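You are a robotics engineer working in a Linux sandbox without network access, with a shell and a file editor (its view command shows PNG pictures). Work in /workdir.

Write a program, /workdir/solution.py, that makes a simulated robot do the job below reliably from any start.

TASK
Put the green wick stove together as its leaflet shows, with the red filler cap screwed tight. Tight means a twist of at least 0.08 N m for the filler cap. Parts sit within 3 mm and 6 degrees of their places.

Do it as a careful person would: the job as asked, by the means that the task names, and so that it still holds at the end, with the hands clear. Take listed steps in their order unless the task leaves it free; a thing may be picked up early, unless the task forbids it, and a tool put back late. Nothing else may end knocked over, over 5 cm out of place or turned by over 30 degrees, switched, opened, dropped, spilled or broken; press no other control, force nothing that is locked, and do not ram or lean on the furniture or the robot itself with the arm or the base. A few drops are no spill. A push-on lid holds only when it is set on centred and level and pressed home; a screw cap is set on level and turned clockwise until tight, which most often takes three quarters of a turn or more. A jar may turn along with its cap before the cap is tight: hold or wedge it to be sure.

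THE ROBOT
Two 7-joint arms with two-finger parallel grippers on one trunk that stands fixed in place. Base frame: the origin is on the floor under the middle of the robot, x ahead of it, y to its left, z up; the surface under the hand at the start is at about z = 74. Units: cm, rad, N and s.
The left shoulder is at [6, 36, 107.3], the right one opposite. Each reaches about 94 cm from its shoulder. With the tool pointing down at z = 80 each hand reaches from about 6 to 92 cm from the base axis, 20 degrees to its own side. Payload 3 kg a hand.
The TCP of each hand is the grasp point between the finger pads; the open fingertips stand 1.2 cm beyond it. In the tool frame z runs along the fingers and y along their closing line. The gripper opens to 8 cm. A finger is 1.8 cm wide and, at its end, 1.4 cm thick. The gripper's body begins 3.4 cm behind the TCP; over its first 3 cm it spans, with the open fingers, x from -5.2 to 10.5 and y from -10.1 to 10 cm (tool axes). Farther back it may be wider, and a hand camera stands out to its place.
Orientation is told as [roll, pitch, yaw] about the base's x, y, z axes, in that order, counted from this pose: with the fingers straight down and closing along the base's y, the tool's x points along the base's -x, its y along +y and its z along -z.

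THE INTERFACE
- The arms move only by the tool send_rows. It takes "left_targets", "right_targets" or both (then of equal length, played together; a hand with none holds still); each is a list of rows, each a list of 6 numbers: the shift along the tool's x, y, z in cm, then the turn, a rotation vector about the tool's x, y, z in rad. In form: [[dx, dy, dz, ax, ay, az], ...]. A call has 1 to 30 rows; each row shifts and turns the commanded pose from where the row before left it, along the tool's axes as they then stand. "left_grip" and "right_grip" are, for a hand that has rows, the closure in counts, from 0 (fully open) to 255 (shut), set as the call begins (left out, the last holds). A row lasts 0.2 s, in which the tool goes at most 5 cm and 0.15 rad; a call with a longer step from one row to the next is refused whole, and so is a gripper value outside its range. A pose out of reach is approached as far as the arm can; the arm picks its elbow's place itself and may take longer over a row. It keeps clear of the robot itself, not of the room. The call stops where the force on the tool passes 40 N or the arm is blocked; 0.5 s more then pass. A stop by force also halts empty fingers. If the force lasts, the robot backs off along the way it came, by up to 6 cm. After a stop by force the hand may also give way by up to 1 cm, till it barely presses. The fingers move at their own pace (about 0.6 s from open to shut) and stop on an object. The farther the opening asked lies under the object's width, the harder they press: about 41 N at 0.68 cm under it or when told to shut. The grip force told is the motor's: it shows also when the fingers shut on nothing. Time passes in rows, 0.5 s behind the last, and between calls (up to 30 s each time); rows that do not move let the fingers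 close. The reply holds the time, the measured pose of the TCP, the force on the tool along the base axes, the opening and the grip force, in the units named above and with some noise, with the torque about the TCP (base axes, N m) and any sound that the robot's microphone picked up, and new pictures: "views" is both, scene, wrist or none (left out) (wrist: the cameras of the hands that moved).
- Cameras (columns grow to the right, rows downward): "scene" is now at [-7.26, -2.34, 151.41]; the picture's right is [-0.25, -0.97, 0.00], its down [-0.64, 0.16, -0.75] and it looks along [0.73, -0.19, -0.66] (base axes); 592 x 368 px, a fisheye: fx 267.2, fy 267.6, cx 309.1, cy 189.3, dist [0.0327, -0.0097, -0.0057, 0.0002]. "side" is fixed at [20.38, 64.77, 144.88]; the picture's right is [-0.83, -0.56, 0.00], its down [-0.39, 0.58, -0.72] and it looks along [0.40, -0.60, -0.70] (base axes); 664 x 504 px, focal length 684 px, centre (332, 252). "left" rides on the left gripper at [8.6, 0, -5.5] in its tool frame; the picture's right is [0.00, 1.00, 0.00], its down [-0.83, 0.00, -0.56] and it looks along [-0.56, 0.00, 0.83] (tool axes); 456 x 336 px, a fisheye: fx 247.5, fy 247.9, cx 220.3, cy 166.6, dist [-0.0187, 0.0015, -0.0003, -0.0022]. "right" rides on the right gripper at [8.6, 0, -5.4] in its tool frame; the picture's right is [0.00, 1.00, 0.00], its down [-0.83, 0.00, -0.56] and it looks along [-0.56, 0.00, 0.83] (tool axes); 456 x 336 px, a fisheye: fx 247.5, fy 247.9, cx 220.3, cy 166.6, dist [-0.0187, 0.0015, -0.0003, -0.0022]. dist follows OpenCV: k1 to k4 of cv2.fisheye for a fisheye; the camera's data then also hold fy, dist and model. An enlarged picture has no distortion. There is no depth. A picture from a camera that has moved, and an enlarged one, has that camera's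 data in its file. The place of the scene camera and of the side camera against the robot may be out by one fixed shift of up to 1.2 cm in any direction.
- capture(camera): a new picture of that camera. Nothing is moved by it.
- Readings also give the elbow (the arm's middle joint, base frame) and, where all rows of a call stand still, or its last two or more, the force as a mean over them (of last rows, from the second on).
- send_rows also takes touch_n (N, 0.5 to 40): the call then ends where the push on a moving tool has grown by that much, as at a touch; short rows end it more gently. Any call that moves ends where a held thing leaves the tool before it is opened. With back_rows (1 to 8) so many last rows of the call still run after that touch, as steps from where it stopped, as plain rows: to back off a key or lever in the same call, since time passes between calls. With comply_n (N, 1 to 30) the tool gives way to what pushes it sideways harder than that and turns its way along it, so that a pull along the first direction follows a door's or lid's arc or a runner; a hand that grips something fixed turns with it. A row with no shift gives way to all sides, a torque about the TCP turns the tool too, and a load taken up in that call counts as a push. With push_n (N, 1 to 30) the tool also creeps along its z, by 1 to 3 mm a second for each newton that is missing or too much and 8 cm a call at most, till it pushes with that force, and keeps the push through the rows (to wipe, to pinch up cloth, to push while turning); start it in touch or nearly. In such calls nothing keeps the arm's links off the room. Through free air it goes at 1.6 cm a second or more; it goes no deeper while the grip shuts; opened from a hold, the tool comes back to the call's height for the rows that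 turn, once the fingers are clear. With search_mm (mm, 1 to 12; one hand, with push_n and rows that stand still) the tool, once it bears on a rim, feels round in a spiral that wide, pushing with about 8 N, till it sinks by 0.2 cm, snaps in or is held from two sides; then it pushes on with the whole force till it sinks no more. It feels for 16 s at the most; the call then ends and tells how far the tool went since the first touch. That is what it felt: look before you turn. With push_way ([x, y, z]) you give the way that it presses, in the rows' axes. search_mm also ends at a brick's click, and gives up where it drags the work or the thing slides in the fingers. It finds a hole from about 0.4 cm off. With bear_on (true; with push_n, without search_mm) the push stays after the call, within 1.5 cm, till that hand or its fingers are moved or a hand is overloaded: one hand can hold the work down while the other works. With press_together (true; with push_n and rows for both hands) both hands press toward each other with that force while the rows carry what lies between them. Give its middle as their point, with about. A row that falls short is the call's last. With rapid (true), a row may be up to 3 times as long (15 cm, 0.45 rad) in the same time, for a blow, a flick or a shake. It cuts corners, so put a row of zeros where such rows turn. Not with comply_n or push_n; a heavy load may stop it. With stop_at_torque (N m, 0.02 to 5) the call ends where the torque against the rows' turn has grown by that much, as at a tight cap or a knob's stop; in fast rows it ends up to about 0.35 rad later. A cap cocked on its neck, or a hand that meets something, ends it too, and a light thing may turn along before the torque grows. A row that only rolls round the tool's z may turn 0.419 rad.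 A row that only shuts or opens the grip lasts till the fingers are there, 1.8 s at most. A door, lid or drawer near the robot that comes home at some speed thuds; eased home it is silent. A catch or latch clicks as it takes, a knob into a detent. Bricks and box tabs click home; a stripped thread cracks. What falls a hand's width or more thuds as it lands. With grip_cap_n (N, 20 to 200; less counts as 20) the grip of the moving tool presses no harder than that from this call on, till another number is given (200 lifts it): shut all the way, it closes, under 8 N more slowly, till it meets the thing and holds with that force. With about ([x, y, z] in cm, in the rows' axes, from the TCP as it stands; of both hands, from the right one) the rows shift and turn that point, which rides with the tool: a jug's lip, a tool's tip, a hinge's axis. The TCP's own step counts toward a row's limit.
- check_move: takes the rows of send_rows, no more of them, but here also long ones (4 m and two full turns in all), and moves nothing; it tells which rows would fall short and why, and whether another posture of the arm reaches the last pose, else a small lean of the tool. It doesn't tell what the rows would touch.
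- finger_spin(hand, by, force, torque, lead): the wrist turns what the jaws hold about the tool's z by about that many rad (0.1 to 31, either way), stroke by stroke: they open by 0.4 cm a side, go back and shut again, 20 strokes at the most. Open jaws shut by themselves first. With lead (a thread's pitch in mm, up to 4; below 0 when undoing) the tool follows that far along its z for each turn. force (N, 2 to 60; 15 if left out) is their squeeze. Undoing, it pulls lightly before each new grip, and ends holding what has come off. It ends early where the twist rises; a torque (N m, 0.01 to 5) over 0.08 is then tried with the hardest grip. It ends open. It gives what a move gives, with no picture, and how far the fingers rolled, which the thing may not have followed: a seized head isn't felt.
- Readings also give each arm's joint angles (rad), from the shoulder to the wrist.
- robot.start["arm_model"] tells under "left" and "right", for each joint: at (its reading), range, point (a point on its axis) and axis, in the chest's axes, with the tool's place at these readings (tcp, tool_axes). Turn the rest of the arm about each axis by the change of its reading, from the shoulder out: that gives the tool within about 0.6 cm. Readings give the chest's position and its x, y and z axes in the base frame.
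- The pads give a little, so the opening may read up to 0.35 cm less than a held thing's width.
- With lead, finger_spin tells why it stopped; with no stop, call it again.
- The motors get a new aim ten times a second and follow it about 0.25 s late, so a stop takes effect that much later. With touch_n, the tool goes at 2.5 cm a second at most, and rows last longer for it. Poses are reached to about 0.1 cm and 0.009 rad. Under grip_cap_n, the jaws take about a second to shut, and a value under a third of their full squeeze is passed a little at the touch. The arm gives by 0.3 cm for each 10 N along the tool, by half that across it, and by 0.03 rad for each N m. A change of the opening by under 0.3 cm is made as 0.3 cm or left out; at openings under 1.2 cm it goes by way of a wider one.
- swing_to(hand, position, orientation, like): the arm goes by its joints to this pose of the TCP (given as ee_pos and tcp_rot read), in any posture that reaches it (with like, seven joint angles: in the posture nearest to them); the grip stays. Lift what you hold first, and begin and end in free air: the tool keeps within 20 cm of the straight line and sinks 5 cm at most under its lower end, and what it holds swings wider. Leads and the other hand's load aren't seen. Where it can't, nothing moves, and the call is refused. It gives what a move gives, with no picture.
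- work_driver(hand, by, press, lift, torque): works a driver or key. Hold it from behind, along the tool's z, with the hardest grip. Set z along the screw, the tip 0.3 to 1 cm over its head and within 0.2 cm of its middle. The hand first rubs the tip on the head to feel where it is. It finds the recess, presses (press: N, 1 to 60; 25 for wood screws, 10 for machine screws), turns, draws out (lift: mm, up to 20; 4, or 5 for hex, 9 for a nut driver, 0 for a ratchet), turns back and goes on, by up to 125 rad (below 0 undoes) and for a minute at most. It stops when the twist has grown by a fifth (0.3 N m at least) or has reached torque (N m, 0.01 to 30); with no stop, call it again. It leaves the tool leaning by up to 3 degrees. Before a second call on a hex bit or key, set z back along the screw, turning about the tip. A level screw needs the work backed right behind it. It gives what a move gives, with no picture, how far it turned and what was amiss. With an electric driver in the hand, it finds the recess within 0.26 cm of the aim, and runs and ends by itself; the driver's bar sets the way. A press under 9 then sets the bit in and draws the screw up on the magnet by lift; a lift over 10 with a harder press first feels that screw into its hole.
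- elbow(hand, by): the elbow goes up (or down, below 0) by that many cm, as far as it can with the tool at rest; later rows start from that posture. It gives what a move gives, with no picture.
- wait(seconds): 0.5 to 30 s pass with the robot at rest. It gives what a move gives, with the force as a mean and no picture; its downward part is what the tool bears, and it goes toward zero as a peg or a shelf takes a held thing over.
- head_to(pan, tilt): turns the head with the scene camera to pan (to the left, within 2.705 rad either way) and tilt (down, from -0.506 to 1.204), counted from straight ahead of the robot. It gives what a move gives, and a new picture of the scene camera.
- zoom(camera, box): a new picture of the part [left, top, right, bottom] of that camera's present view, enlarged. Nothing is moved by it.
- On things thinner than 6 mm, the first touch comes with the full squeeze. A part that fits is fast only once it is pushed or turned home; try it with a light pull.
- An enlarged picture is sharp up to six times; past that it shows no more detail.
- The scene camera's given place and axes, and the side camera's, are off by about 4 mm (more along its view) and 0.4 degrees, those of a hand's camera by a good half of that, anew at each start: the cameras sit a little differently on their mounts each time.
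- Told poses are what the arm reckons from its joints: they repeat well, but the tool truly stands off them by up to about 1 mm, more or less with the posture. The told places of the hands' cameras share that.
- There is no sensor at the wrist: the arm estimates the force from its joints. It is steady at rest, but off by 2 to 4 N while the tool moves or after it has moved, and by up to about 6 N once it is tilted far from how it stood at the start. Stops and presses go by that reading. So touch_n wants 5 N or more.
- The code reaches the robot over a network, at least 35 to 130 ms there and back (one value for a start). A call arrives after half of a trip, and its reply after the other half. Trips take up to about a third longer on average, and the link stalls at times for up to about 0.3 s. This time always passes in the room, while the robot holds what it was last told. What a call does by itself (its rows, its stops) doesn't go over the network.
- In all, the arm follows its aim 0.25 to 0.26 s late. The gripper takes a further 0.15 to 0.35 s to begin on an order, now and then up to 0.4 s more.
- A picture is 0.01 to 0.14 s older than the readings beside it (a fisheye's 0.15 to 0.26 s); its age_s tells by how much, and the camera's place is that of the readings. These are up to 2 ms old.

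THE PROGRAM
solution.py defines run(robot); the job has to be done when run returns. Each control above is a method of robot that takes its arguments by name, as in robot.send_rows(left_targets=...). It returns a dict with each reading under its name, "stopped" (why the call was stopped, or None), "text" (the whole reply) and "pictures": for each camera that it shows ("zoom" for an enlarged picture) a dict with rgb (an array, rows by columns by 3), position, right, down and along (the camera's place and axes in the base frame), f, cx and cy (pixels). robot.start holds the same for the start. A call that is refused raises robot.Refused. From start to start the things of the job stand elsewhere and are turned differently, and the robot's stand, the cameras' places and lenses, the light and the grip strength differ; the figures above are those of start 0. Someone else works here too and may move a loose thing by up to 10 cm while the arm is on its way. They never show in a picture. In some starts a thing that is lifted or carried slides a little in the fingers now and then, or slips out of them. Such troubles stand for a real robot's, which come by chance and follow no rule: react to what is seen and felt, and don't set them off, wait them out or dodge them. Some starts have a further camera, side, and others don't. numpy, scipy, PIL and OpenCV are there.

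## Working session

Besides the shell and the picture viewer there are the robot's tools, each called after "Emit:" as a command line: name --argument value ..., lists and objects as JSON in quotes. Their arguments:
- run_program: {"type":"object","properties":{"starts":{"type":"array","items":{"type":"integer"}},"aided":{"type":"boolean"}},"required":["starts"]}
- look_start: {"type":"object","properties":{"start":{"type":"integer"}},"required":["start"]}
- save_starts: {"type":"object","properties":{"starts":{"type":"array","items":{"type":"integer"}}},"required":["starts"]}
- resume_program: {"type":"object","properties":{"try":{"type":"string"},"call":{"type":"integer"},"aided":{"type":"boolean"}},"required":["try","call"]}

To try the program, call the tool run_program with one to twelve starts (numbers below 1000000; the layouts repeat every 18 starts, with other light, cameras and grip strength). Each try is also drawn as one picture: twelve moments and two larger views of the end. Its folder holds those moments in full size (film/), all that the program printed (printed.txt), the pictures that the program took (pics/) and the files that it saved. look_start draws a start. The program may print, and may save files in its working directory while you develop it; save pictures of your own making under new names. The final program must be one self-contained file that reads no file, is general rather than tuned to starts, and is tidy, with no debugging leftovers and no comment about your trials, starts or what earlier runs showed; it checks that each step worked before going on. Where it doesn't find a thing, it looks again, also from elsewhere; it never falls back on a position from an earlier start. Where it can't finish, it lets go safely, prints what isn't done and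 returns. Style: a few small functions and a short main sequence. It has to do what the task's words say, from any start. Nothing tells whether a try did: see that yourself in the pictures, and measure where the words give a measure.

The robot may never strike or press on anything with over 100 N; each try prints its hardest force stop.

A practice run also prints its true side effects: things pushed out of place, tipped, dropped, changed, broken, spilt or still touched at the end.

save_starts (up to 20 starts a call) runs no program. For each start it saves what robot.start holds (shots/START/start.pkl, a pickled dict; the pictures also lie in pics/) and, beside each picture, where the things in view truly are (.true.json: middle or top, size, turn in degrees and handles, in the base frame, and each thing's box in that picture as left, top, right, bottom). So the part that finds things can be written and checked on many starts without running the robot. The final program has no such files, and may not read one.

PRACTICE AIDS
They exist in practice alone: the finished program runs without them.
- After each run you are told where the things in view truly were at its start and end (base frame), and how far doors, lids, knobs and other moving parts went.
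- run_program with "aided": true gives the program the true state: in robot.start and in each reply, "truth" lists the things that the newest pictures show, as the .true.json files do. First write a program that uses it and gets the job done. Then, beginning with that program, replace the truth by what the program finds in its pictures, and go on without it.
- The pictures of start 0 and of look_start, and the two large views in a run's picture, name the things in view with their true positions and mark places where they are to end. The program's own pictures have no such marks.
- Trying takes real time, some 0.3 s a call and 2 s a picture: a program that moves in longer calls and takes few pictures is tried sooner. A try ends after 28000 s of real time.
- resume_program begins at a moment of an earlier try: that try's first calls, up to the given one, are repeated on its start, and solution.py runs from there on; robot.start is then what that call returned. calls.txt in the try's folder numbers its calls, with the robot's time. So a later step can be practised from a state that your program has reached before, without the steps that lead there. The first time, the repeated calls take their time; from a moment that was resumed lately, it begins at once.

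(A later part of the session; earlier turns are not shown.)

View /tmp/a.png

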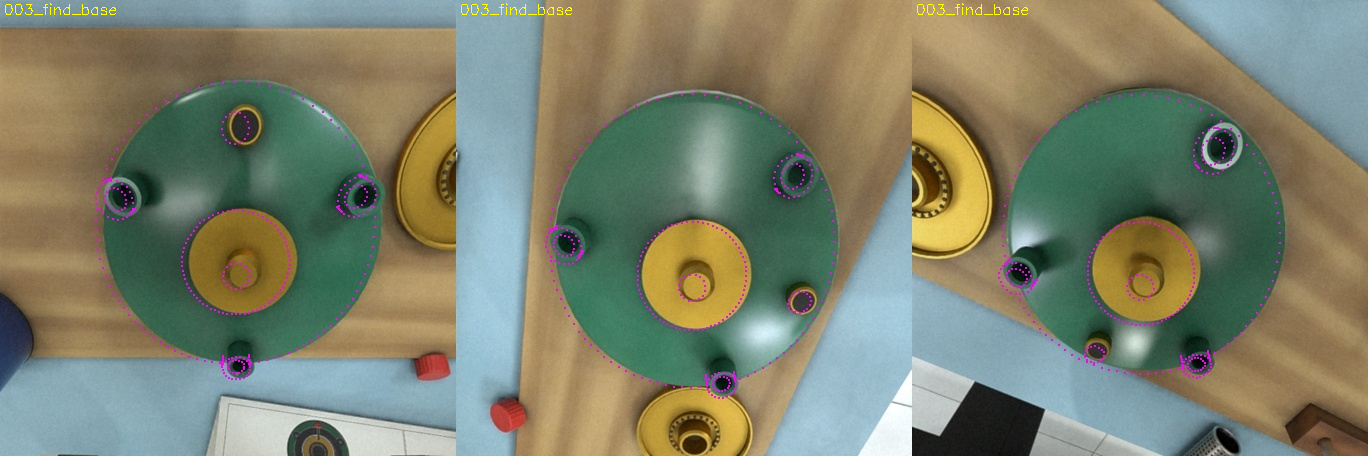

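```bash
cd /workdir && wc -l src/*.py && cat src/a_geometry.py src/b_vision.py
```

```text
  291 src/a_geometry.py
  211 src/b_vision.py
  147 src/c_robot.py
  179 src/d_bench.py
  178 src/e_find.py
  272 src/f_work.py
   86 src/z_dev.py
 1364 total
"""Assembles the wick stove in the order of its leaflet.

Every part is known by its shape. Its pose is found by fitting that shape to
the edges in enlarged pictures: on the table, in the hand and on the stove.
Poses are 4 x 4 frames, lengths are in cm, and a part's origin is the middle
of its foot, with z toward its top.
"""
import functools

import cv2
import numpy as np
from numpy.linalg import inv, norm
from scipy.spatial import cKDTree
from scipy.spatial.transform import Rotation

TABLE = 74.0
BOARD_TOP = TABLE + 0.9
UP = np.array([0.0, 0.0, 1.0])
DOWN = np.diag([-1.0, 1.0, -1.0, 1.0])
THIRDS = np.radians([0, 120, 240])
DICE = np.random.default_rng(0)


class Trouble(Exception):
    """A step did not go as planned."""


# ---------------------------------------------------------------- frames

def frame(at=(0, 0, 0), turn=(0, 0, 0)):
    """The frame (or frames) at a place, turned by a rotation vector."""
    at, turn = np.broadcast_arrays(np.asarray(at, float), np.asarray(turn, float))
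    pose = np.zeros(at.shape[:-1] + (4, 4))
    pose[..., :3, :3] = Rotation.from_rotvec(np.array(turn).reshape(-1, 3)).as_matrix().reshape(at.shape + (3,))
    pose[..., :3, 3] = at
    pose[..., 3, 3] = 1
    return pose


def spin(angle):
    return frame(turn=np.multiply.outer(angle, UP))


def pitch(angle):
    return frame(turn=np.multiply.outer(angle, [0, 1, 0]))


def lift(height):
    return frame(np.multiply.outer(height, UP))


def apply(pose, points):
    return points @ pose[..., :3, :3].swapaxes(-1, -2) + pose[..., None, :3, 3]


def nudge(pose, change, pivot):
    """Shifts a pose and turns it about one of its own points, along the base axes."""
    middle = pose[..., :3, :3] @ pivot + pose[..., :3, 3]
    return frame(middle + change[..., :3], change[..., 3:6]) @ frame(-middle) @ pose


def turn_of(pose):
    return Rotation.from_matrix(pose[..., :3, :3]).as_rotvec()


def tilt_of(pose):
    return np.arccos(np.clip(pose[..., 2, 2], -1, 1))


def place_of(pose):
    return pose[..., :3, 3]


def respin(pose, like, turns):
    """Of the poses that look the same, the one that is turned most like another."""
    options = pose @ spin(turns)
    return options[np.einsum("nij,ij->n", options[:, :3, :3], like[:3, :3]).argmax()]


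def unit(vectors):
    return vectors / (norm(vectors, axis=-1, keepdims=True) + 1e-9)


def around(angles, radius=1.0):
    return radius * np.stack([np.cos(angles), np.sin(angles), 0 * angles], -1)


def spaced(start, end, step):
    """Evenly spaced points between two, ends included."""
    return np.linspace(start, end, int(np.ceil(norm(np.subtract(end, start)) / step)) + 1)


# ---------------------------------------------------------------- shapes

class Shape:
    """A body as the wires that show as edges, the solids that hide them, and a cloud of its surface."""

    def __init__(self, colour, step=0.25):
        self.colour, self.step = colour, step
        self.wires = np.zeros((0, 7))
        self.cloud = np.zeros((0, 3))
        self.cones, self.blocks = [], []

    def middle(self):
        return UP * self.cloud[:, 2].max() / 2

    def sample(self):
        return self.cloud[DICE.permutation(len(self.cloud))[:40]]

    def radius(self):
        return norm(self.cloud - self.middle, axis=1).max()

    def wire(self, points, tangents, thickness=0.0):
        """An edge; one with a thickness shows as its two flanks."""
        tangents = np.broadcast_to(unit(tangents), points.shape)
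        for side in {thickness, -thickness}:
            self.wires = np.r_[self.wires, np.c_[points, tangents, np.full(len(points), side)]]
        return self

    def circle(self, radius, z, thickness=0.0, at=(0, 0, 0)):
        angles = np.linspace(0, 2 * np.pi, int(np.clip(6.3 * radius / self.step, 16, 90)), endpoint=False)
        return self.wire(around(angles, radius) + at + z * UP, around(angles + np.pi / 2), thickness)

    def flanks(self, radius, low, high, at=(0, 0, 0), step=None):
        return self.wire(spaced(low * UP, high * UP, step or self.step) + at, UP, radius)

    def turned(self, *profile, at=(0, 0, 0)):
        """A surface of revolution through points (radius, z)."""
        for start, end in zip(profile, profile[1:]):
            self.cones.append((*at[:2], *start, *end))
            for radius, z in spaced(start, end, 2 * self.step):
                angles = np.linspace(0, 2 * np.pi, int(3.2 * radius / self.step) + 1, endpoint=False)
                self.cloud = np.r_[self.cloud, around(angles, radius) + at + z * UP]
        return self

    def block(self, low, high, pose=np.eye(4)):
        self.blocks.append((inv(pose), np.array(low, float), np.array(high, float)))
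        sides = [spaced(a, b, 2 * self.step) for a, b in zip(low, high)]
        grid = np.stack(np.meshgrid(*sides), -1).reshape(-1, 3)
        outer = (grid == low) | (grid == high)
        self.cloud = np.r_[self.cloud, apply(pose, grid[outer.any(1)])]
        on_edge = outer.sum(1) == 2
        return self.wire(apply(pose, grid[on_edge]), ~outer[on_edge] @ pose[:3, :3].T)

    def outline(self, eye, stride=1):
        """Points and directions of the edges as seen from an eye in the shape's own frame."""
        points, tangents, thickness = np.split(self.wires[::stride], [3, 6], axis=1)
        sight = eye - points
        sight = sight - (sight * tangents).sum(-1, keepdims=True) * tangents
        sine = np.clip(thickness / (norm(sight, axis=-1, keepdims=True) + 1e-9), -0.99, 0.99)
        sight = unit(sight)
        return points + thickness * (np.sqrt(1 - sine ** 2) * np.cross(tangents, sight) + sine * sight), tangents

    def hides(self, points, eye):
        """Which points lie behind the shape for an eye, all in the shape's own frame."""
        ray = unit(eye - points) + 1e-6
        start = points + 0.12 * ray
        hidden = np.zeros(start.shape[:-1], bool)
        slope = ray[..., 0] / ray[..., 2], ray[..., 1] / ray[..., 2]
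        for x, y, r0, z0, r1, z1 in self.cones:
            u, v = (start[..., i] - c + (z0 - start[..., 2]) * slope[i] for i, c in enumerate((x, y)))
            du, dv, dr = (z1 - z0) * slope[0], (z1 - z0) * slope[1], r1 - r0
            a, b = du * du + dv * dv - dr * dr + 1e-12, u * du + v * dv - (r0 - 0.01) * dr
            square = b * b - a * (u * u + v * v - (r0 - 0.01) ** 2)
            for sign in (1, -1):
                along = (sign * np.sqrt(np.abs(square)) - b) / a
                ahead = (z0 + along * (z1 - z0) - start[..., 2]) * ray[..., 2] > 0
                hidden |= (square > 0) & (along > 0) & (along < 1) & ahead
        for into, low, high in self.blocks:
            origin, way = apply(into, start), ray @ into[:3, :3].T
            a, b = (low + 0.01 - origin) / way, (high - 0.01 - origin) / way
            enter, leave = np.maximum(np.minimum(a, b).max(-1), 0), np.maximum(a, b).min(-1)
            hidden |= (enter < leave) & (leave < norm(eye - start, axis=-1))
        return hidden

    def gaps(self, poses, cloud):
        """The distance from each of the shape's blocks to the nearest point of a cloud, for each pose."""
        gaps = []
        for into, low, high in self.blocks:
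            local = apply((frame(-(low + high) / 2) @ into @ inv(poses)).astype(np.float32), cloud.astype(np.float32))
            outside = np.maximum(np.abs(local) - ((high - low) / 2).astype(np.float32), 0)
            gaps.append(np.sqrt(np.einsum("...i,...i", outside, outside).min(-1, initial=400)))
        return np.stack(gaps, -1)


SOCKETS = around(THIRDS, 8.0)
NECK = np.array([-7.4, 0, 0])


def base_shape():
    shape = Shape("green", 0.3).turned((9.55, 0), (9.55, 4.2), (8.9, 4.9), (2, 5), (2, 6.9), (3.4, 6.9), (3.4, 7.2),
                                       (1.1, 7.2), (1.1, 8.4), (0.8, 8.8), (0, 8.8))
    shape.circle(8.8, 4.33, 0.7).circle(3.4, 7.2).circle(0.8, 8.8)
    for at in SOCKETS:
        shape.turned((1.05, 5), (1.05, 7.2), (0.8, 7.2), (0.62, 7), at=at)
        shape.circle(1.05, 7.2, at=at).circle(0.62, 7, at=at).flanks(1.05, 5.6, 7, at=at)
    return shape.turned((0.95, 5), (0.95, 6.2), (0, 6.2), at=NECK).circle(0.73, 6.27, at=NECK)


def support_shape():
    shape = Shape("dark").turned((5.3, 0), (5.3, 0.6), (7.4, 0.6), (7.4, 0))
    for z in (0, 0.6):
        shape.circle(5.28, z).circle(7.43, z)
    for at, angle in zip(SOCKETS, THIRDS):
        shape.turned((0.45, 0), (0.45, 0.6), (1.2, 0.6), (1.2, 0), at=at)
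        shape.circle(1.2, 0, at=at).circle(1.2, 0.6, at=at).circle(0.45, 0.6, at=at)
        shape.block((3.6, -0.3, 0.6), (7.2, 0.3, 2.4), spin(angle + np.pi))
    flat = shape.wires[:, :2]
    joints = (norm(flat, axis=1) < 7.44) & (norm(flat[:, None] - SOCKETS[:, :2], axis=-1).min(1) < 1.21)
    shape.wires = shape.wires[~joints]
    return shape


def tube_shape(colour, radius, height):
    return Shape(colour).turned((radius, 0), (radius, height)).flanks(radius, 0.4, height - 0.4)


@functools.lru_cache(maxsize=None)
def hand_shape(opening):
    """The gripper at an opening, in the tool frame; the first four blocks are its fingers."""
    shape = Shape("dark", 50)
    for side in (np.eye(4), spin(np.pi)):
        shape.block((-0.9, opening / 2, -0.9), (0.9, opening / 2 + 1.5, 1.2), side)
        shape.block((-1.05, opening / 2, -3.4), (1.05, opening / 2 + 2.7, -0.9), side)
    shape.block((-2.2, -10.2, -4.6), (2.2, 10.2, -3.4)).block((-3.2, -10.2, -10.5), (3.2, 10.2, -4.6))
    shape.block((6, -2.2, -10.5), (10.7, 2.2, -3.4)).block((-5.2, -4, -11), (-3, 4, -5.5))
    return shape.block((-7, -7, -26), (7, 7, -10.5))


BASE = base_shape()
CAP = (Shape("red", 0.12).turned((1.44, 0), (1.44, 1.7), (0, 1.7))
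       .circle(1.45, 0.03).circle(1.43, 1.68).flanks(1.45, 0.1, 1.6))
RING = (Shape("brass").turned((5.4, 0), (5.4, 1.1), (5.2, 1.1), (5.2, 0.4), (2.48, 0.4), (2.48, 1.0), (2.3, 1.3), (2.1, 0.4), (1.57, 0.4),
                              (1.57, 2.16), (1.39, 2.4), (1.16, 2.4), (1.16, 0))
        .circle(5.3, 1.0, 0.2).circle(2.48, 1.0).circle(1.57, 2.18).circle(1.16, 2.4))
INNER = (Shape("holes").turned((1.9, 0), (1.9, 8.26), (0, 8.5)).flanks(1.9, 0.4, 7.8)
         .circle(1.9, 0.1, 0.1).circle(1.9, 8.1, 0.1).circle(1.95, 8.26))
OUTER = tube_shape("holes", 2.75, 9.2).circle(2.75, 0.14, 0.12).circle(2.75, 9.1, 0.12)
SHIELD = tube_shape("blue", 4.81, 10.4).circle(4.8, 0.17, 0.08).circle(4.81, 10.32, 0.14)
LEG = (Shape("steel", 0.12).turned((0.6, 0), (0.6, 14), (0.35, 14), (0.35, 14.7), (0.11, 15.2))
       .flanks(0.6, 0.2, 13.8, step=0.5).circle(0.6, 0).circle(0.6, 14).circle(0.1, 15.2).flanks(0.34, 14.1, 14.7, step=0.06))
SUPPORT = support_shape()
BOARD = Shape("wood", 0.75).block((-12.25, -43, -0.9), (12.25, 43, 0)).block((-10.4, -40.4, 0), (-5.9, -23, 2.8))
LEAFLET = Shape("paper", 0.75).block((0, -21, 0), (0.1, 21, 28.2), frame((-9.65, 0, 0), (0, 0.35, 0)))


# ---------------------------------------------------------------- parts

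ROUND = np.radians(np.arange(0, 360, 15))
LEANS = (0, 12, -12, 24, -24, 35, -35, 45, -45)


def holds(at, leans=LEANS, backs=(0, 0.3, 0.6), turns=(0,)):
    """Tool poses on a part: leaning about the closing line, and drawn back a little from the grasp point."""
    return [frame(at) @ spin(turn) @ pitch(np.radians(lean)) @ DOWN @ lift(-back)
            for turn in turns for lean in leans for back in backs]


class Part:
    """How a kind of part is gripped and where it belongs, in the frame of the stove's base."""

    def __init__(self, shape, width, grips, seats, stages, steepest=36, turns=ROUND):
        self.shape, self.width, self.turns = shape, width, turns
        self.seats = frame(np.reshape(seats, (-1, 3)))
        self.stages = stages
        self.steepest = np.radians(steepest)
        self.approach, self.release = min(width + 2.4, 8.0), width + 1.0
        grips = np.array(grips)
        self.grips = grips[hand_shape(self.approach).gaps(grips, shape.cloud).min(-1) > 0.15]
        self.bounds = Shape(None, 50).block(shape.cloud.min(0), shape.cloud.max(0))


def tube_holds(height):
    return holds((height - 1.3) * UP) + holds(height / 2 * UP, (75, -75, 90, -90, 135, -135), (0, 0.6))


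PARTS = {
    "filler cap": Part(CAP, 2.8, holds(1.5 * UP) + holds(0.85 * UP, (90, -90, 135, -135)), NECK + 5 * UP, (2.6,), 1),
    "burner ring": Part(RING, 3.1, holds(2.7 * UP, LEANS[:5]), 7.2 * UP, (3.0,)),
    "inner chimney": Part(INNER, 4.0, tube_holds(8.5), 7.6 * UP, (3.4,)),
    "outer chimney": Part(OUTER, 5.8, tube_holds(9.2), 7.6 * UP, (10.2, 2.0)),
    "heat shield": Part(SHIELD, 0.3, holds((0, 4.8, 10.5), turns=(0, np.pi)), 7.6 * UP, (11.0, 2.0)),
    "pan support": Part(SUPPORT, 0.6, holds((-4.8, 0, 2.15), LEANS[:5], turns=(0, np.pi)), 19 * UP, (2.6,), turns=THIRDS),
}
LEGS = ("first leg", "second leg", "third leg")
PARTS.update(dict.fromkeys(LEGS, Part(LEG, 1.2, holds(12.8 * UP, backs=(0, 1.3)), SOCKETS + 5 * UP, (3.8,), 46)))
RACK_HOLES = np.array([[-8.15, y, 0] for y in (-25.9, -31.7, -37.5)])
ORDER = ("filler cap", "burner ring", "inner chimney", "outer chimney", "heat shield", *LEGS, "pan support")


# ---------------------------------------------------------------- vision

def ramp(values, low, high):
    return np.clip((values - low) / (high - low), 0, 1)


def blur(image, width):
    return cv2.GaussianBlur(image, (0, 0), width)


class View:
    """An enlarged picture with the pose of its camera."""

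    def __init__(self, picture, pose, target, tint=(0, 0)):
        self.pose, self.f, self.tint = pose, picture["f"], tint
        self.centre = np.array([picture["cx"], picture["cy"]])
        self.image = blur(picture["rgb"].astype(np.float32), 0.8) + 12
        self.size = np.array(self.image.shape[1::-1])
        self.detail = self.scale(target)
        self.screens = []
        self.maps = {}

    @property
    def eye(self):
        return self.pose[:3, 3]

    def project(self, points):
        local = (points - self.eye) @ self.pose[:3, :3]
        return self.f * local[..., :2] / np.maximum(local[..., 2:], 0.1) + self.centre

    def scale(self, point):
        """Pixels to a cm at a point."""
        return self.f / max((point - self.eye) @ self.pose[:3, 2], 1.0)

    def covers(self, pixels):
        return ((pixels > 2) & (pixels < self.size - 3)).all(-1)

    def read(self, image, pixels):
        column, row = np.moveaxis(np.clip(np.rint(pixels), 0, self.size - 1).astype(int), -1, 0)
        return image[row, column]

    def tones(self):
        """Red and blue against green, and brightness against the picture's own, as logarithms."""
        red, green, blue = np.moveaxis(np.log(blur(self.image, np.clip(0.05 * self.detail, 0.5, 2))), -1, 0)
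        return red - green - self.tint[0], blue - green - self.tint[1], green - np.median(green)

    def colour(self, name):
        """How much each pixel looks like a material."""
        warm, cool, light = self.tones()
        plain = ramp(np.abs(warm - 0.03) + np.abs(cool + 0.04), 0.3, 0.14)
        if name == "holes":
            dot = 0.08 * self.detail
            smooth = np.log(blur(self.image[..., 1], dot))
            xx, xy, yy = (cv2.Sobel(smooth, -1, 2 - k, k, scale=dot ** 2) for k in range(3))
            dots = ramp(np.sqrt(np.abs(xx * yy - xy * xy)), 0.015, 0.06)
            return ramp(blur(dots, 4 * dot), 0.1, 0.5) * ramp(cool, -0.6, -0.4)
        return {"red": ramp(warm, 0.5, 0.7), "green": ramp(-warm, 0.15, 0.3) * ramp(-cool, 0.08, 0.2),
                "brass": ramp(-cool, 0.55, 0.75), "steel": plain,
                "blue": np.maximum(ramp(cool, 0.15, 0.35), 0.6 * ramp(cool, -0.1, 0.02) * ramp(-light, 0.4, 0.7)),
                "dark": plain * ramp(-light, 0.3, 0.55), "paper": plain * ramp(light, -0.1, 0.15),
                "wood": ramp(warm, 0.03, 0.13) * ramp(-cool, 0.12, 0.24)}[name]

    def grain(self, width):
        """The direction of the edges near each pixel, as a vector at twice their normal's angle."""
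        across, down = (cv2.Sobel(self.image, -1, *way, scale=0.125) / self.image for way in ((1, 0), (0, 1)))
        field = np.dstack([(across ** 2 - down ** 2).sum(-1), 2 * (across * down).sum(-1)])
        field /= (across ** 2 + down ** 2).sum(-1, keepdims=True) + 0.025 ** 2
        return blur(field, width) * (1 + 0.6 * width)

    def nearest_edge(self, pixels, normals, reach):
        """How far along each normal the nearest clear edge lies, in pixels, and how clear it is."""
        offsets = np.arange(-np.ceil(reach) - 2, np.ceil(reach) + 2.1, 0.5)
        probes = (pixels[:, None] + offsets[:, None] * normals[:, None]).astype(np.float32)
        aside = (normals[:, None, ::-1] * [0.75, -0.75]).astype(np.float32)
        one, two = (cv2.remap(self.image, probes + shift, None, cv2.INTER_LINEAR, borderMode=cv2.BORDER_REPLICATE)
                    for shift in (aside, -aside))
        step = norm((one + two)[:, 2:] - (one + two)[:, :-2], axis=-1) / 2
        contrast = np.maximum(step - norm(one - two, axis=-1)[:, 1:-1], 0) / one[:, 1:-1].mean(-1)
        clear = np.tanh(contrast[:, 1:-1] / 0.04)
        before, here, after, offsets = step[:, :-2], step[:, 1:-1], step[:, 2:], offsets[2:-2]
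        merit = (here > before) * (here >= after) * clear * np.exp(-(offsets / reach) ** 2)
        peak = np.arange(len(pixels)), merit.argmax(1)
        vertex = (before - after)[peak] / ((before - 2 * here + after)[peak] - 1e-9) / 4
        return offsets[peak[1]] + np.clip(vertex, -0.5, 0.5), clear[peak] * (merit[peak] > 0)

    def map(self, make, *args):
        if (make, args) not in self.maps:
            self.maps[make, args] = make(self, *args)
        return self.maps[make, args]


def edges(shape, pose, view, stride=1, screens=()):
    """The shape's edges in a view: points in its own frame, pixels, normals, and which of them show."""
    eye = apply(inv(pose), view.eye[None])
    points, tangents = shape.outline(eye, stride)
    world = apply(pose, points)
    pixels = view.project(world)
    along = unit(view.project(apply(pose, points + 0.01 * tangents)) - pixels)
    shown = ~shape.hides(points, eye)
    sight = spaced(view.eye, world.mean(0), 2.0) if screens else None
    for other, place in screens:
        if norm(sight - apply(place, other.middle[None]), axis=1).min() < other.radius + shape.radius:
            shown &= ~other.hides(apply(inv(place), world), apply(inv(place), view.eye[None]))
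    return points, pixels, along[..., ::-1] * [1, -1], shown


def filled(shape, poses, views):
    """How much of the shape's area has its colour, for each pose."""
    cloud = apply(poses, shape.sample)
    total = count = 0
    for view in views:
        pixels = view.project(cloud)
        inside = view.covers(pixels)
        total += (view.read(view.map(View.colour, shape.colour), pixels) * inside).sum(-1)
        count += inside.sum(-1)
    return total / np.maximum(count, 30)


def likeness(shape, poses, views, slack, screened=False):
    """How well the run of the edges agrees with each pose, to within a slack in cm."""
    total = count = 0
    stride = len(shape.wires) // 150 + 1
    for view in views:
        _, pixels, normals, shown = edges(shape, poses, view, stride, view.screens if screened else ())
        grain = view.read(view.map(View.grain, max(round(slack * view.detail), 1)), pixels)
        x, y = normals[..., 0], normals[..., 1]
        inside = shown & view.covers(pixels)
        total += (np.tanh(grain[..., 0] * (x * x - y * y) + grain[..., 1] * 2 * x * y) * inside).sum(-1)
        count += inside.sum(-1)
    return total / np.maximum(count, 0.7 * shown.sum(-1) + 1)


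def refine(shape, views, place, doubt, reaches=(0.25, 0.18, 0.12, 0.08, 0.06, 0.05)):
    """Fits the unknowns of place(unknowns, view) to the edges; gives them and the share of edges that agree."""
    doubt = np.array(doubt, float)
    unknowns = np.zeros(len(doubt))
    for reach in reaches:
        slopes, misses, clearness, widths = [], [], [], []
        for view in views:
            poses = place(unknowns + 1e-4 * np.eye(len(doubt) + 1, len(doubt), -1), view)
            points, pixels, normals, shown = edges(shape, poses[0], view, 1, view.screens)
            shown &= view.covers(pixels)
            if shown.any():
                width = max(reach * view.scale(apply(poses[0], points[shown]).mean(0)), 1.5)
                miss, clear = view.nearest_edge(pixels[shown], normals[shown], width)
                moved = view.project(apply(poses[1:], points[shown])) - pixels[shown]
                slopes.append((moved * normals[shown]).sum(-1).T / 1e-4)
                misses.append(miss), clearness.append(clear), widths.append(np.full(len(miss), width))
        if sum(map(len, misses)) < 20:
            return unknowns, 0.0
        slope, miss, clear, width = map(np.concatenate, (slopes, misses, clearness, widths))
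        change = np.zeros(len(doubt))
        for tight in (1.0, 0.5, 0.35):
            weight = 0.3 * clear / (1 + ((miss - slope @ change) / (tight * width)) ** 2)
            change = np.linalg.solve(slope.T * weight @ slope + np.diag(doubt ** -2),
                                     slope.T @ (weight * miss) - unknowns / doubt ** 2)
        unknowns += change
    return unknowns, float(np.mean(clear * np.exp(-((miss - slope @ change) / width) ** 2)))


def settle(shape, views, pose, doubt):
    """Gives (merit, pose) for the pose near a given one that fits the edges best."""
    change, agreed = refine(shape, views, lambda unknowns, view: nudge(pose, unknowns, shape.middle), doubt)
    pose = nudge(pose, change, shape.middle)
    coloured = min(0.4 + 3 * filled(shape, pose, views), 1)
    return coloured * (agreed + likeness(shape, pose, views, 0.1, True)) / 2, pose


def merit_of(fit):
    return fit[0]


def distinct(shape, poses, scores, count):
    """The best poses that are not near copies of one another."""
    marks = apply(poses, shape.middle + np.outer([-4, 4], UP)).reshape(-1, 6)
    scores, chosen = scores.copy(), []
    while len(chosen) < count and scores.max() > -np.inf:
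        chosen.append(scores.argmax())
        scores[norm(marks - marks[chosen[-1]], axis=1) < 2.0] = -np.inf
    return poses[chosen]


def in_batches(function, items, size):
    return np.concatenate([function(items[k:k + size]) for k in range(0, len(items), size)])


def search(shape, views, poses, doubt, count=4):
    """Improves the likeliest of many guesses; gives (merit, pose) for the best."""
    def merit(poses, slack):
        return likeness(shape, poses, views, slack) + 0.5 * filled(shape, poses, views)

    poses = poses[np.argsort(-in_batches(lambda batch: filled(shape, batch, views), poses, 2000))[:2500]]
    poses = distinct(shape, poses, in_batches(lambda batch: merit(batch, 0.4), poses, 300), 3 * count)
    for slack in (0.4, 0.3, 0.2, 0.15, 0.1):
        changes = DICE.normal(size=(len(poses), 60, 6)) * np.minimum(doubt, [1, 1, 1, 0.2, 0.2, 0.2]) * slack * 1.3
        changes[:, 0] = 0
        brood = nudge(poses[:, None], changes, shape.middle)
        scores = merit(brood, slack)
        poses = distinct(shape, brood[np.arange(len(poses)), scores.argmax(1)], scores.max(1), max(len(poses) - 2, count))
    fits = [settle(shape, views, pose, doubt) for pose in poses]
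    return max(fits, key=merit_of)


def refit(shape, views, pose, guesses, doubt):
    """Gives (merit, pose) for the fit at a believed pose, unless a guess leads to a clearly better one."""
    near = max(settle(shape, views, pose, doubt), search(shape, views, pose[None], np.multiply(doubt, 0.6), 1), key=merit_of)
    far = search(shape, views, guesses.reshape(-1, 4, 4), doubt, 3)
    apart = norm(apply(near[1], shape.sample) - apply(far[1], shape.sample), axis=1).max()
    return far if far[0] > near[0] + 0.08 * min(apart / 0.6, 1) else near
```

```bash
cd /workdir && cat src/c_robot.py src/d_bench.py
```

```text
# ---------------------------------------------------------------- the robot

def camera_pose(picture):
    pose = frame(picture["position"])
    pose[:3, :3] = Rotation.from_matrix(np.array([picture[axis] for axis in ("right", "down", "along")]).T).as_matrix()
    return pose


class Link:
    """The robot, with its newest readings."""

    def __init__(self, robot):
        self.robot, self.readings = robot, dict(robot.start)

    def call(self, control, **arguments):
        try:
            reply = getattr(self.robot, control)(**arguments)
        except self.robot.Refused as refusal:
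            raise Trouble(f"{control} was refused: {refusal}") from refusal
        self.readings.update(reply)
        return reply


class Camera:
    """A fisheye camera, with what has been learnt of its mount and its colour cast."""

    def __init__(self, link, name):
        self.link, self.name = link, name
        self.lens = link.robot.start["pictures"][name]
        self.error, self.tint = np.eye(4), np.zeros(2)

    def enlarge(self, pose, points, margin):
        """A view of some points and a margin in cm about them, the camera being at a pose."""
        lens, local = self.lens, apply(inv(pose @ self.error), points)
        angle = np.arctan2(norm(local[:, :2], axis=1), local[:, 2])
        bent = angle * np.polyval([*lens["dist"][::-1], 1], np.minimum(angle, 1.2) ** 2)
        pixels = lens["f"] * bent[:, None] * unit(local[:, :2]) + [lens["cx"], lens["cy"]]
        border = lens["f"] * margin / norm(local, axis=1, keepdims=True)
        size = lens["rgb"].shape[1::-1]
        low, high = np.clip((pixels - border).min(0), 0, size), np.clip((pixels + border).max(0), 0, size)
        if (high - low).min() < 12:
            raise Trouble("the place to look at is out of view")
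        picture = self.link.call("zoom", camera=self.name, box=[*low.tolist(), *high.tolist()])["pictures"]["zoom"]
        return View(picture, camera_pose(picture) @ self.error, points.mean(0), self.tint)


class Arm:
    """One arm: what it can reach, and its moves."""

    def __init__(self, link, side):
        self.link, self.side = link, side
        self.sign = 1 if side == "left" else -1
        self.shoulder = np.array([6.0, 36.0 * self.sign, 107.3])
        self.rest = frame((36, 50 * self.sign, 112)) @ DOWN
        self.camera = Camera(link, side)
        self.mount = inv(self.pose) @ camera_pose(self.camera.lens)
        self.holding, self.held = None, None

    def reading(self, name):
        return self.link.readings[f"{self.side}_{name}"]

    @property
    def pose(self):
        return frame(self.reading("ee_pos"), Rotation.from_euler("xyz", self.reading("tcp_rot")).as_rotvec()) @ DOWN

    @property
    def hand(self):
        return hand_shape(round(max(self.reading("opening"), 0.0), 1))

    @property
    def grips(self):
        """Whether the fingers press on something as wide as the part that they should hold."""
        width = PARTS[self.holding].width
        return self.reading("finger_force") > 4 and abs(self.reading("opening") - width) < max(0.5 * min(width, 1), 0.17)

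    def wrist(self, poses):
        """Where the middle of the wrist stands for tool poses."""
        axis = poses[..., :3, 2]
        flange = place_of(poses) - 20.7 * axis
        outward = flange - self.shoulder
        return flange - 8.8 * unit(outward - (outward * axis).sum(-1, keepdims=True) * axis)

    def angles(self, poses):
        """The tool's lean, the wrist's turn from the middle of its range, and the heading that goes with that."""
        lean = unit(np.cross(poses[..., :3, 2], UP)) * tilt_of(poses @ DOWN)[..., None]
        level = frame(turn=-lean) @ poses @ DOWN
        outward = place_of(poses) - self.shoulder
        middle = np.arctan2(outward[..., 1], outward[..., 0]) - self.sign * np.pi / 4
        wound = (np.arctan2(level[..., 1, 0], level[..., 0, 0]) - middle + np.pi) % (2 * np.pi) - np.pi
        return lean, wound, middle + wound

    def strain(self, poses, rise=0.0):
        """What tool poses cost the arm if it must also rise from them; infinite where it can't take them."""
        lean, wound, _ = self.angles(poses)
        lean = norm(lean, axis=-1)
        stretch = np.array([norm(self.wrist(lift(up) @ poses) - self.shoulder, axis=-1) for up in (0.0, rise)])
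        cost = 1.5 * lean + 0.04 * wound ** 2 + 0.12 * np.maximum(stretch.max(0) - 66, 0)
        fits = (lean < 0.86) & (np.abs(wound) < 2.6) & (stretch.max(0) < 71) & (stretch.min(0) > 22)
        return np.where(fits, cost, np.inf)

    def path(self, start, end, step=4.0, turn=0.13):
        """Tool poses along the straight way between two, turning within the wrist's range."""
        lean, _, heading = self.angles(np.array([start, end]))
        swing = norm(lean[1] - lean[0]) + abs(heading[1] - heading[0])
        count = int(max(norm(place_of(end) - place_of(start)) / step, swing / turn)) + 2
        place, lean, heading = (np.linspace(*ends, count) for ends in ((place_of(start), place_of(end)), lean, heading))
        return frame(place, lean) @ spin(heading) @ DOWN

    def rows(self, poses):
        steps = inv(poses[:-1]) @ poses[1:]
        return np.c_[place_of(steps), turn_of(steps)].tolist()

    def can_pass(self, poses):
        """Whether the robot reckons that the tool can go through these poses."""
        legs = [self.path(start, end, 200, 1.2)[1:] for start, end in zip([self.pose, *poses], poses)]
        reply = self.link.call("check_move", **{f"{self.side}_targets": self.rows(np.concatenate([[self.pose], *legs]))})
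        return "fall short" not in reply["text"]

    def drive(self, target, step=4.0, **options):
        """Moves toward a pose; gives why the arm stopped early, if it did."""
        rows = self.rows(self.path(self.pose, target, step))
        for first in range(0, len(rows), 30):
            stopped = self.link.call("send_rows", **{f"{self.side}_targets": rows[first:first + 30]}, **options)["stopped"]
            if stopped:
                return stopped
        return None

    def move(self, target, step=4.0):
        stopped = self.drive(target, step)
        miss = inv(target) @ self.pose
        if stopped or norm(place_of(miss)) > 0.8 or norm(turn_of(miss)) > 0.06:
            raise Trouble(f"the {self.side} hand did not get there: {stopped or 'out of reach'}")

    def feel(self, target, step=0.25):
        """Creeps toward a pose; tells whether it touched something on the way."""
        return bool(self.drive(target, step, touch_n=6))

    def tuck_elbow(self):
        """At rest, brings the elbow back over the shoulder, out of the head camera's way."""
        self.link.call("swing_to", hand=self.side, position=place_of(self.rest).tolist(), orientation=[0, 0, 0],
                       like=[-0.44 * self.sign, -0.72, 0, 2.6, 0, 1.26, -0.44 * self.sign])

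    def grip(self, opening):
        counts = int(np.clip(round(255 * (1 - opening / 8)), 0, 255))
        self.link.call("send_rows", **{f"{self.side}_targets": [[0] * 6], f"{self.side}_grip": counts})


# ---------------------------------------------------------------- the bench

FIXTURES = {"board": BOARD, "leaflet": LEAFLET, "base": BASE}
LOOSE = (1, 1, 1, 0.3, 0.3, 0.3)
SNUG = (0.3, 0.3, 0.3, 0.05, 0.05, 0.05)
LEVEL = (1, 1, 0.005, 0.001, 0.001, 0.3)
SURE = {CAP: 0.65, RING: 0.6, INNER: 0.73, OUTER: 0.68, SHIELD: 0.6, LEG: 0.65, SUPPORT: 0.55}


def shape_of(name):
    return FIXTURES[name] if name in FIXTURES else PARTS[name].shape


@functools.lru_cache(maxsize=None)
def rests(shape):
    """The ways in which a shape may rest, about its middle and with its lowest point at height 0."""
    if shape is BASE or shape is LEAFLET:
        return spin(np.radians(np.arange(-180, 180, 10) if shape is BASE else np.arange(-40, 41, 5)))
    tips = {CAP: (28, 90), INNER: (14, 90), OUTER: (14, 90), SHIELD: (90,), LEG: (90,)}.get(shape, ())
    ways = [spin(np.radians(np.arange(0, 120, 10)))] if shape is SUPPORT else [[np.eye(4)]]
    ways += [spin(ROUND if tip == 90 else ROUND[::3]) @ pitch(np.radians(tip)) for tip in tips]
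    ways = np.concatenate(ways) @ frame(-shape.middle)
    return lift(-apply(ways, shape.cloud)[..., 2].min(-1)) @ ways


def grid(middle, spans, step):
    sides = [spaced(centre - span, centre + span, step) for centre, span in zip(middle, spans)]
    return np.stack(np.meshgrid(*sides), -1).reshape(-1, 3)


class Bench:
    """The robot's arms and cameras, and where it believes things to be."""

    def __init__(self, robot):
        self.link = Link(robot)
        self.arms = [Arm(self.link, side) for side in ("left", "right")]
        self.head = Camera(self.link, "scene")
        self.poses = {}
        self.mounted = []
        self.tight = False

    def middle(self, name):
        return apply(self.poses[name], shape_of(name).middle[None])[0]

    def bodies(self, but=()):
        """Shapes and poses of the things that stand about."""
        held = [arm.holding for arm in self.arms]
        return [(shape_of(name), pose) for name, pose in self.poses.items() if name not in (*but, *held)]

    def cloud(self, near, within, but=()):
        cloud = np.concatenate([np.zeros((0, 3))] + [apply(pose, shape.cloud) for shape, pose in self.bodies(but)])
        return cloud[(norm((cloud - near)[:, :2], axis=1) < within) & (cloud[:, 2] > BOARD_TOP - 0.1)]

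    def ground(self, points):
        """The height of the board or the table under points."""
        if "board" not in self.poses:
            return np.full(points.shape[:-1], BOARD_TOP)
        on_board = (np.abs(apply(inv(self.poses["board"]), points)[..., :2]) < BOARD.cloud.max(0)[:2]).all(-1)
        return np.where(on_board, BOARD_TOP, TABLE)

    def guesses(self, name, middle, spans, step):
        """Resting poses of a thing all over a patch, where no other thing is known to be."""
        shape, places = shape_of(name), grid(middle, (*spans, 0), step)
        places[:, 2] = TABLE if shape is LEAFLET else self.ground(places)
        for other, pose in self.bodies(but=(name, "board")):
            taken = cKDTree(apply(pose, np.r_[other.cloud, other.cloud * [0.4, 0.4, 1]])[:, :2])
            places = places[taken.query(places[:, :2])[0] > min(shape.cloud[:, 0].max() - 0.8, 3) + 0.5]
        return (frame(places)[:, None] @ rests(shape)).reshape(-1, 4, 4)

    def shift_base(self, pose):
        for name in self.mounted:
            self.poses[name] = pose @ inv(self.poses["base"]) @ self.poses[name]
        self.poses["base"] = pose

    # ---- moving about

    def crowding(self, arm, poses, opening, cloud):
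        """What tool poses cost for coming near things; infinite where the hand would touch one."""
        hand = hand_shape(opening)
        corners = apply(poses, hand.cloud)
        gaps = hand.gaps(poses, cloud)
        wrist = arm.wrist(poses)
        fingers = gaps[:, :4].min(-1)
        body = np.minimum(gaps[:, 4:].min(-1), norm(cloud - wrist[:, None], axis=-1).min(-1, initial=20) - 8)
        clear = (fingers > 0.1) & (body > 0.4) & ((corners[..., 2] - self.ground(corners)).min(-1) > 0.15)
        cost = 0.15 / np.clip(fingers, 0.1, 2) + 1.2 / np.clip(body, 0.1, 4)
        return np.where(clear & (wrist[:, 2] > BOARD_TOP + 8), cost, np.inf)

    def cost(self, arm, poses, opening, rise, but=()):
        """What it costs to have the tool at each of many poses."""
        flat = poses.reshape(-1, 4, 4)
        cost = arm.strain(flat, rise)
        fit = np.isfinite(cost)
        if fit.any():
            cloud = self.cloud(place_of(flat[fit]).mean(0), 30, but)
            cloud = cloud[cloud[:, 2] > place_of(flat[fit])[:, 2].min() - 7]
            cost[fit] += in_batches(lambda batch: self.crowding(arm, batch, opening, cloud), flat[fit], 50)
        return cost.reshape(poses.shape[:-2])

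    def travel(self, arm, target):
        """Takes the tool up, across and down to a pose, no higher than it must go to pass over things."""
        if target is not arm.rest:
            self.park(self.arms[arm is self.arms[0]])
        start, cloud = arm.pose, self.cloud(place_of(target), 200)
        for height in np.arange(min(start[2, 3], target[2, 3]), 125, 1.5):
            ends = [lift(max(height - pose[2, 3], 0)) @ pose for pose in (start, target)]
            way = arm.path(*ends, 3, 0.25)
            near = cloud[cloud[:, 2] > height - 22]
            near = near[cKDTree(place_of(way)[:, :2]).query(near[:, :2])[0] < 25]
            gap = min(arm.hand.gaps(way, near).min(), apply(way, arm.hand.cloud)[..., 2].min() - BOARD_TOP)
            if arm.holding:
                bounds, load = PARTS[arm.holding].bounds, way @ arm.held
                gap = min(gap, bounds.gaps(load, near).min() - 1, apply(load, bounds.cloud)[..., 2].min() - BOARD_TOP - 1)
            if gap > 2.5:
                break
        for pose in (*ends, target):
            if np.abs(inv(pose) @ arm.pose - np.eye(4)).max() > 0.03:
                arm.move(pose, 3.0 if arm.holding else 4.0)

    def park(self, *arms):
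        for arm in arms:
            if norm(place_of(arm.pose) - place_of(arm.rest)) > 2:
                self.travel(arm, arm.rest)
                arm.tuck_elbow()

    def nearest_arm(self, point):
        return self.arms[int(point[1] < self.poses["base"][1, 3])]

    # ---- looking

    def look(self, arm, name, pose=None, margin=1.5):
        """A hand camera's view of a thing, with what may hide it."""
        self.link.call("wait", seconds=0.5)
        points = apply(self.poses[name] if pose is None else pose, shape_of(name).cloud)
        view = arm.camera.enlarge(arm.pose @ arm.mount, points, margin)
        view.screens = [(arm.hand, arm.pose)] + self.bodies(but=(name,))
        if arm.holding not in (None, name):
            view.screens.append((shape_of(arm.holding), arm.pose @ arm.held))
        return view

    def hidden(self, name, points, eyes):
        """The share of some points that other things hide from each eye."""
        hidden = np.zeros((len(eyes), len(points)), bool)
        for shape, pose in self.bodies(but=(name,)):
            if norm(apply(pose, shape.middle[None]) - points.mean(0)) < shape.radius + 20:
                hidden |= shape.hides(apply(inv(pose), points), apply(inv(pose), eyes)[:, None])
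        return hidden.mean(1)

    def visit(self, arm, name, earlier=(), distance=9.0):
        """Takes a hand camera to where it sees a thing well, away from where earlier views were taken."""
        shape, middle = shape_of(name), self.middle(name)
        points = apply(self.poses[name], shape.cloud[::len(shape.cloud) // 25])
        aside = unit(np.cross(middle - arm.shoulder, UP))
        away = max(points[:, 2].max() - middle[2], shape.radius) + distance
        poses = np.concatenate([frame(middle, lean * aside) @ spin(ROUND) @ DOWN @ lift(-away - further)
                                for lean in (0, 0.25, 0.5) for further in (0, 6)])
        eyes = place_of(poses @ arm.mount)
        cost = self.cost(arm, poses, 8.0, 0.0) + 4 * self.hidden(name, points, eyes)
        cost += 0.04 * norm(eyes - middle, axis=1) + 0.1 * np.abs(arm.angles(poses)[2] - arm.angles(arm.pose)[2])
        for view in earlier:
            cost += 0.2 * np.maximum(13 - norm((eyes - view.eye)[:, :2], axis=1), 0)
        if not np.isfinite(cost.min()):
            raise Trouble(f"no hand gets a view of the {name}")
        self.travel(arm, poses[cost.argmin()])

    def views_of(self, arm, name, distances=(9.0, 9.0), margin=2.0):
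        views = []
        for distance in distances:
            self.visit(arm, name, views, distance)
            views.append(self.look(arm, name, margin=margin))
        return views

    def head_views(self, points, margin, pan=0.0):
        """Views of the head camera about some points, with the arms out of the way."""
        self.park(*self.arms)
        pose = camera_pose(self.link.call("head_to", pan=pan, tilt=0.9)["pictures"]["scene"])
        return [self.head.enlarge(pose, point[None], margin) for point in points]
```

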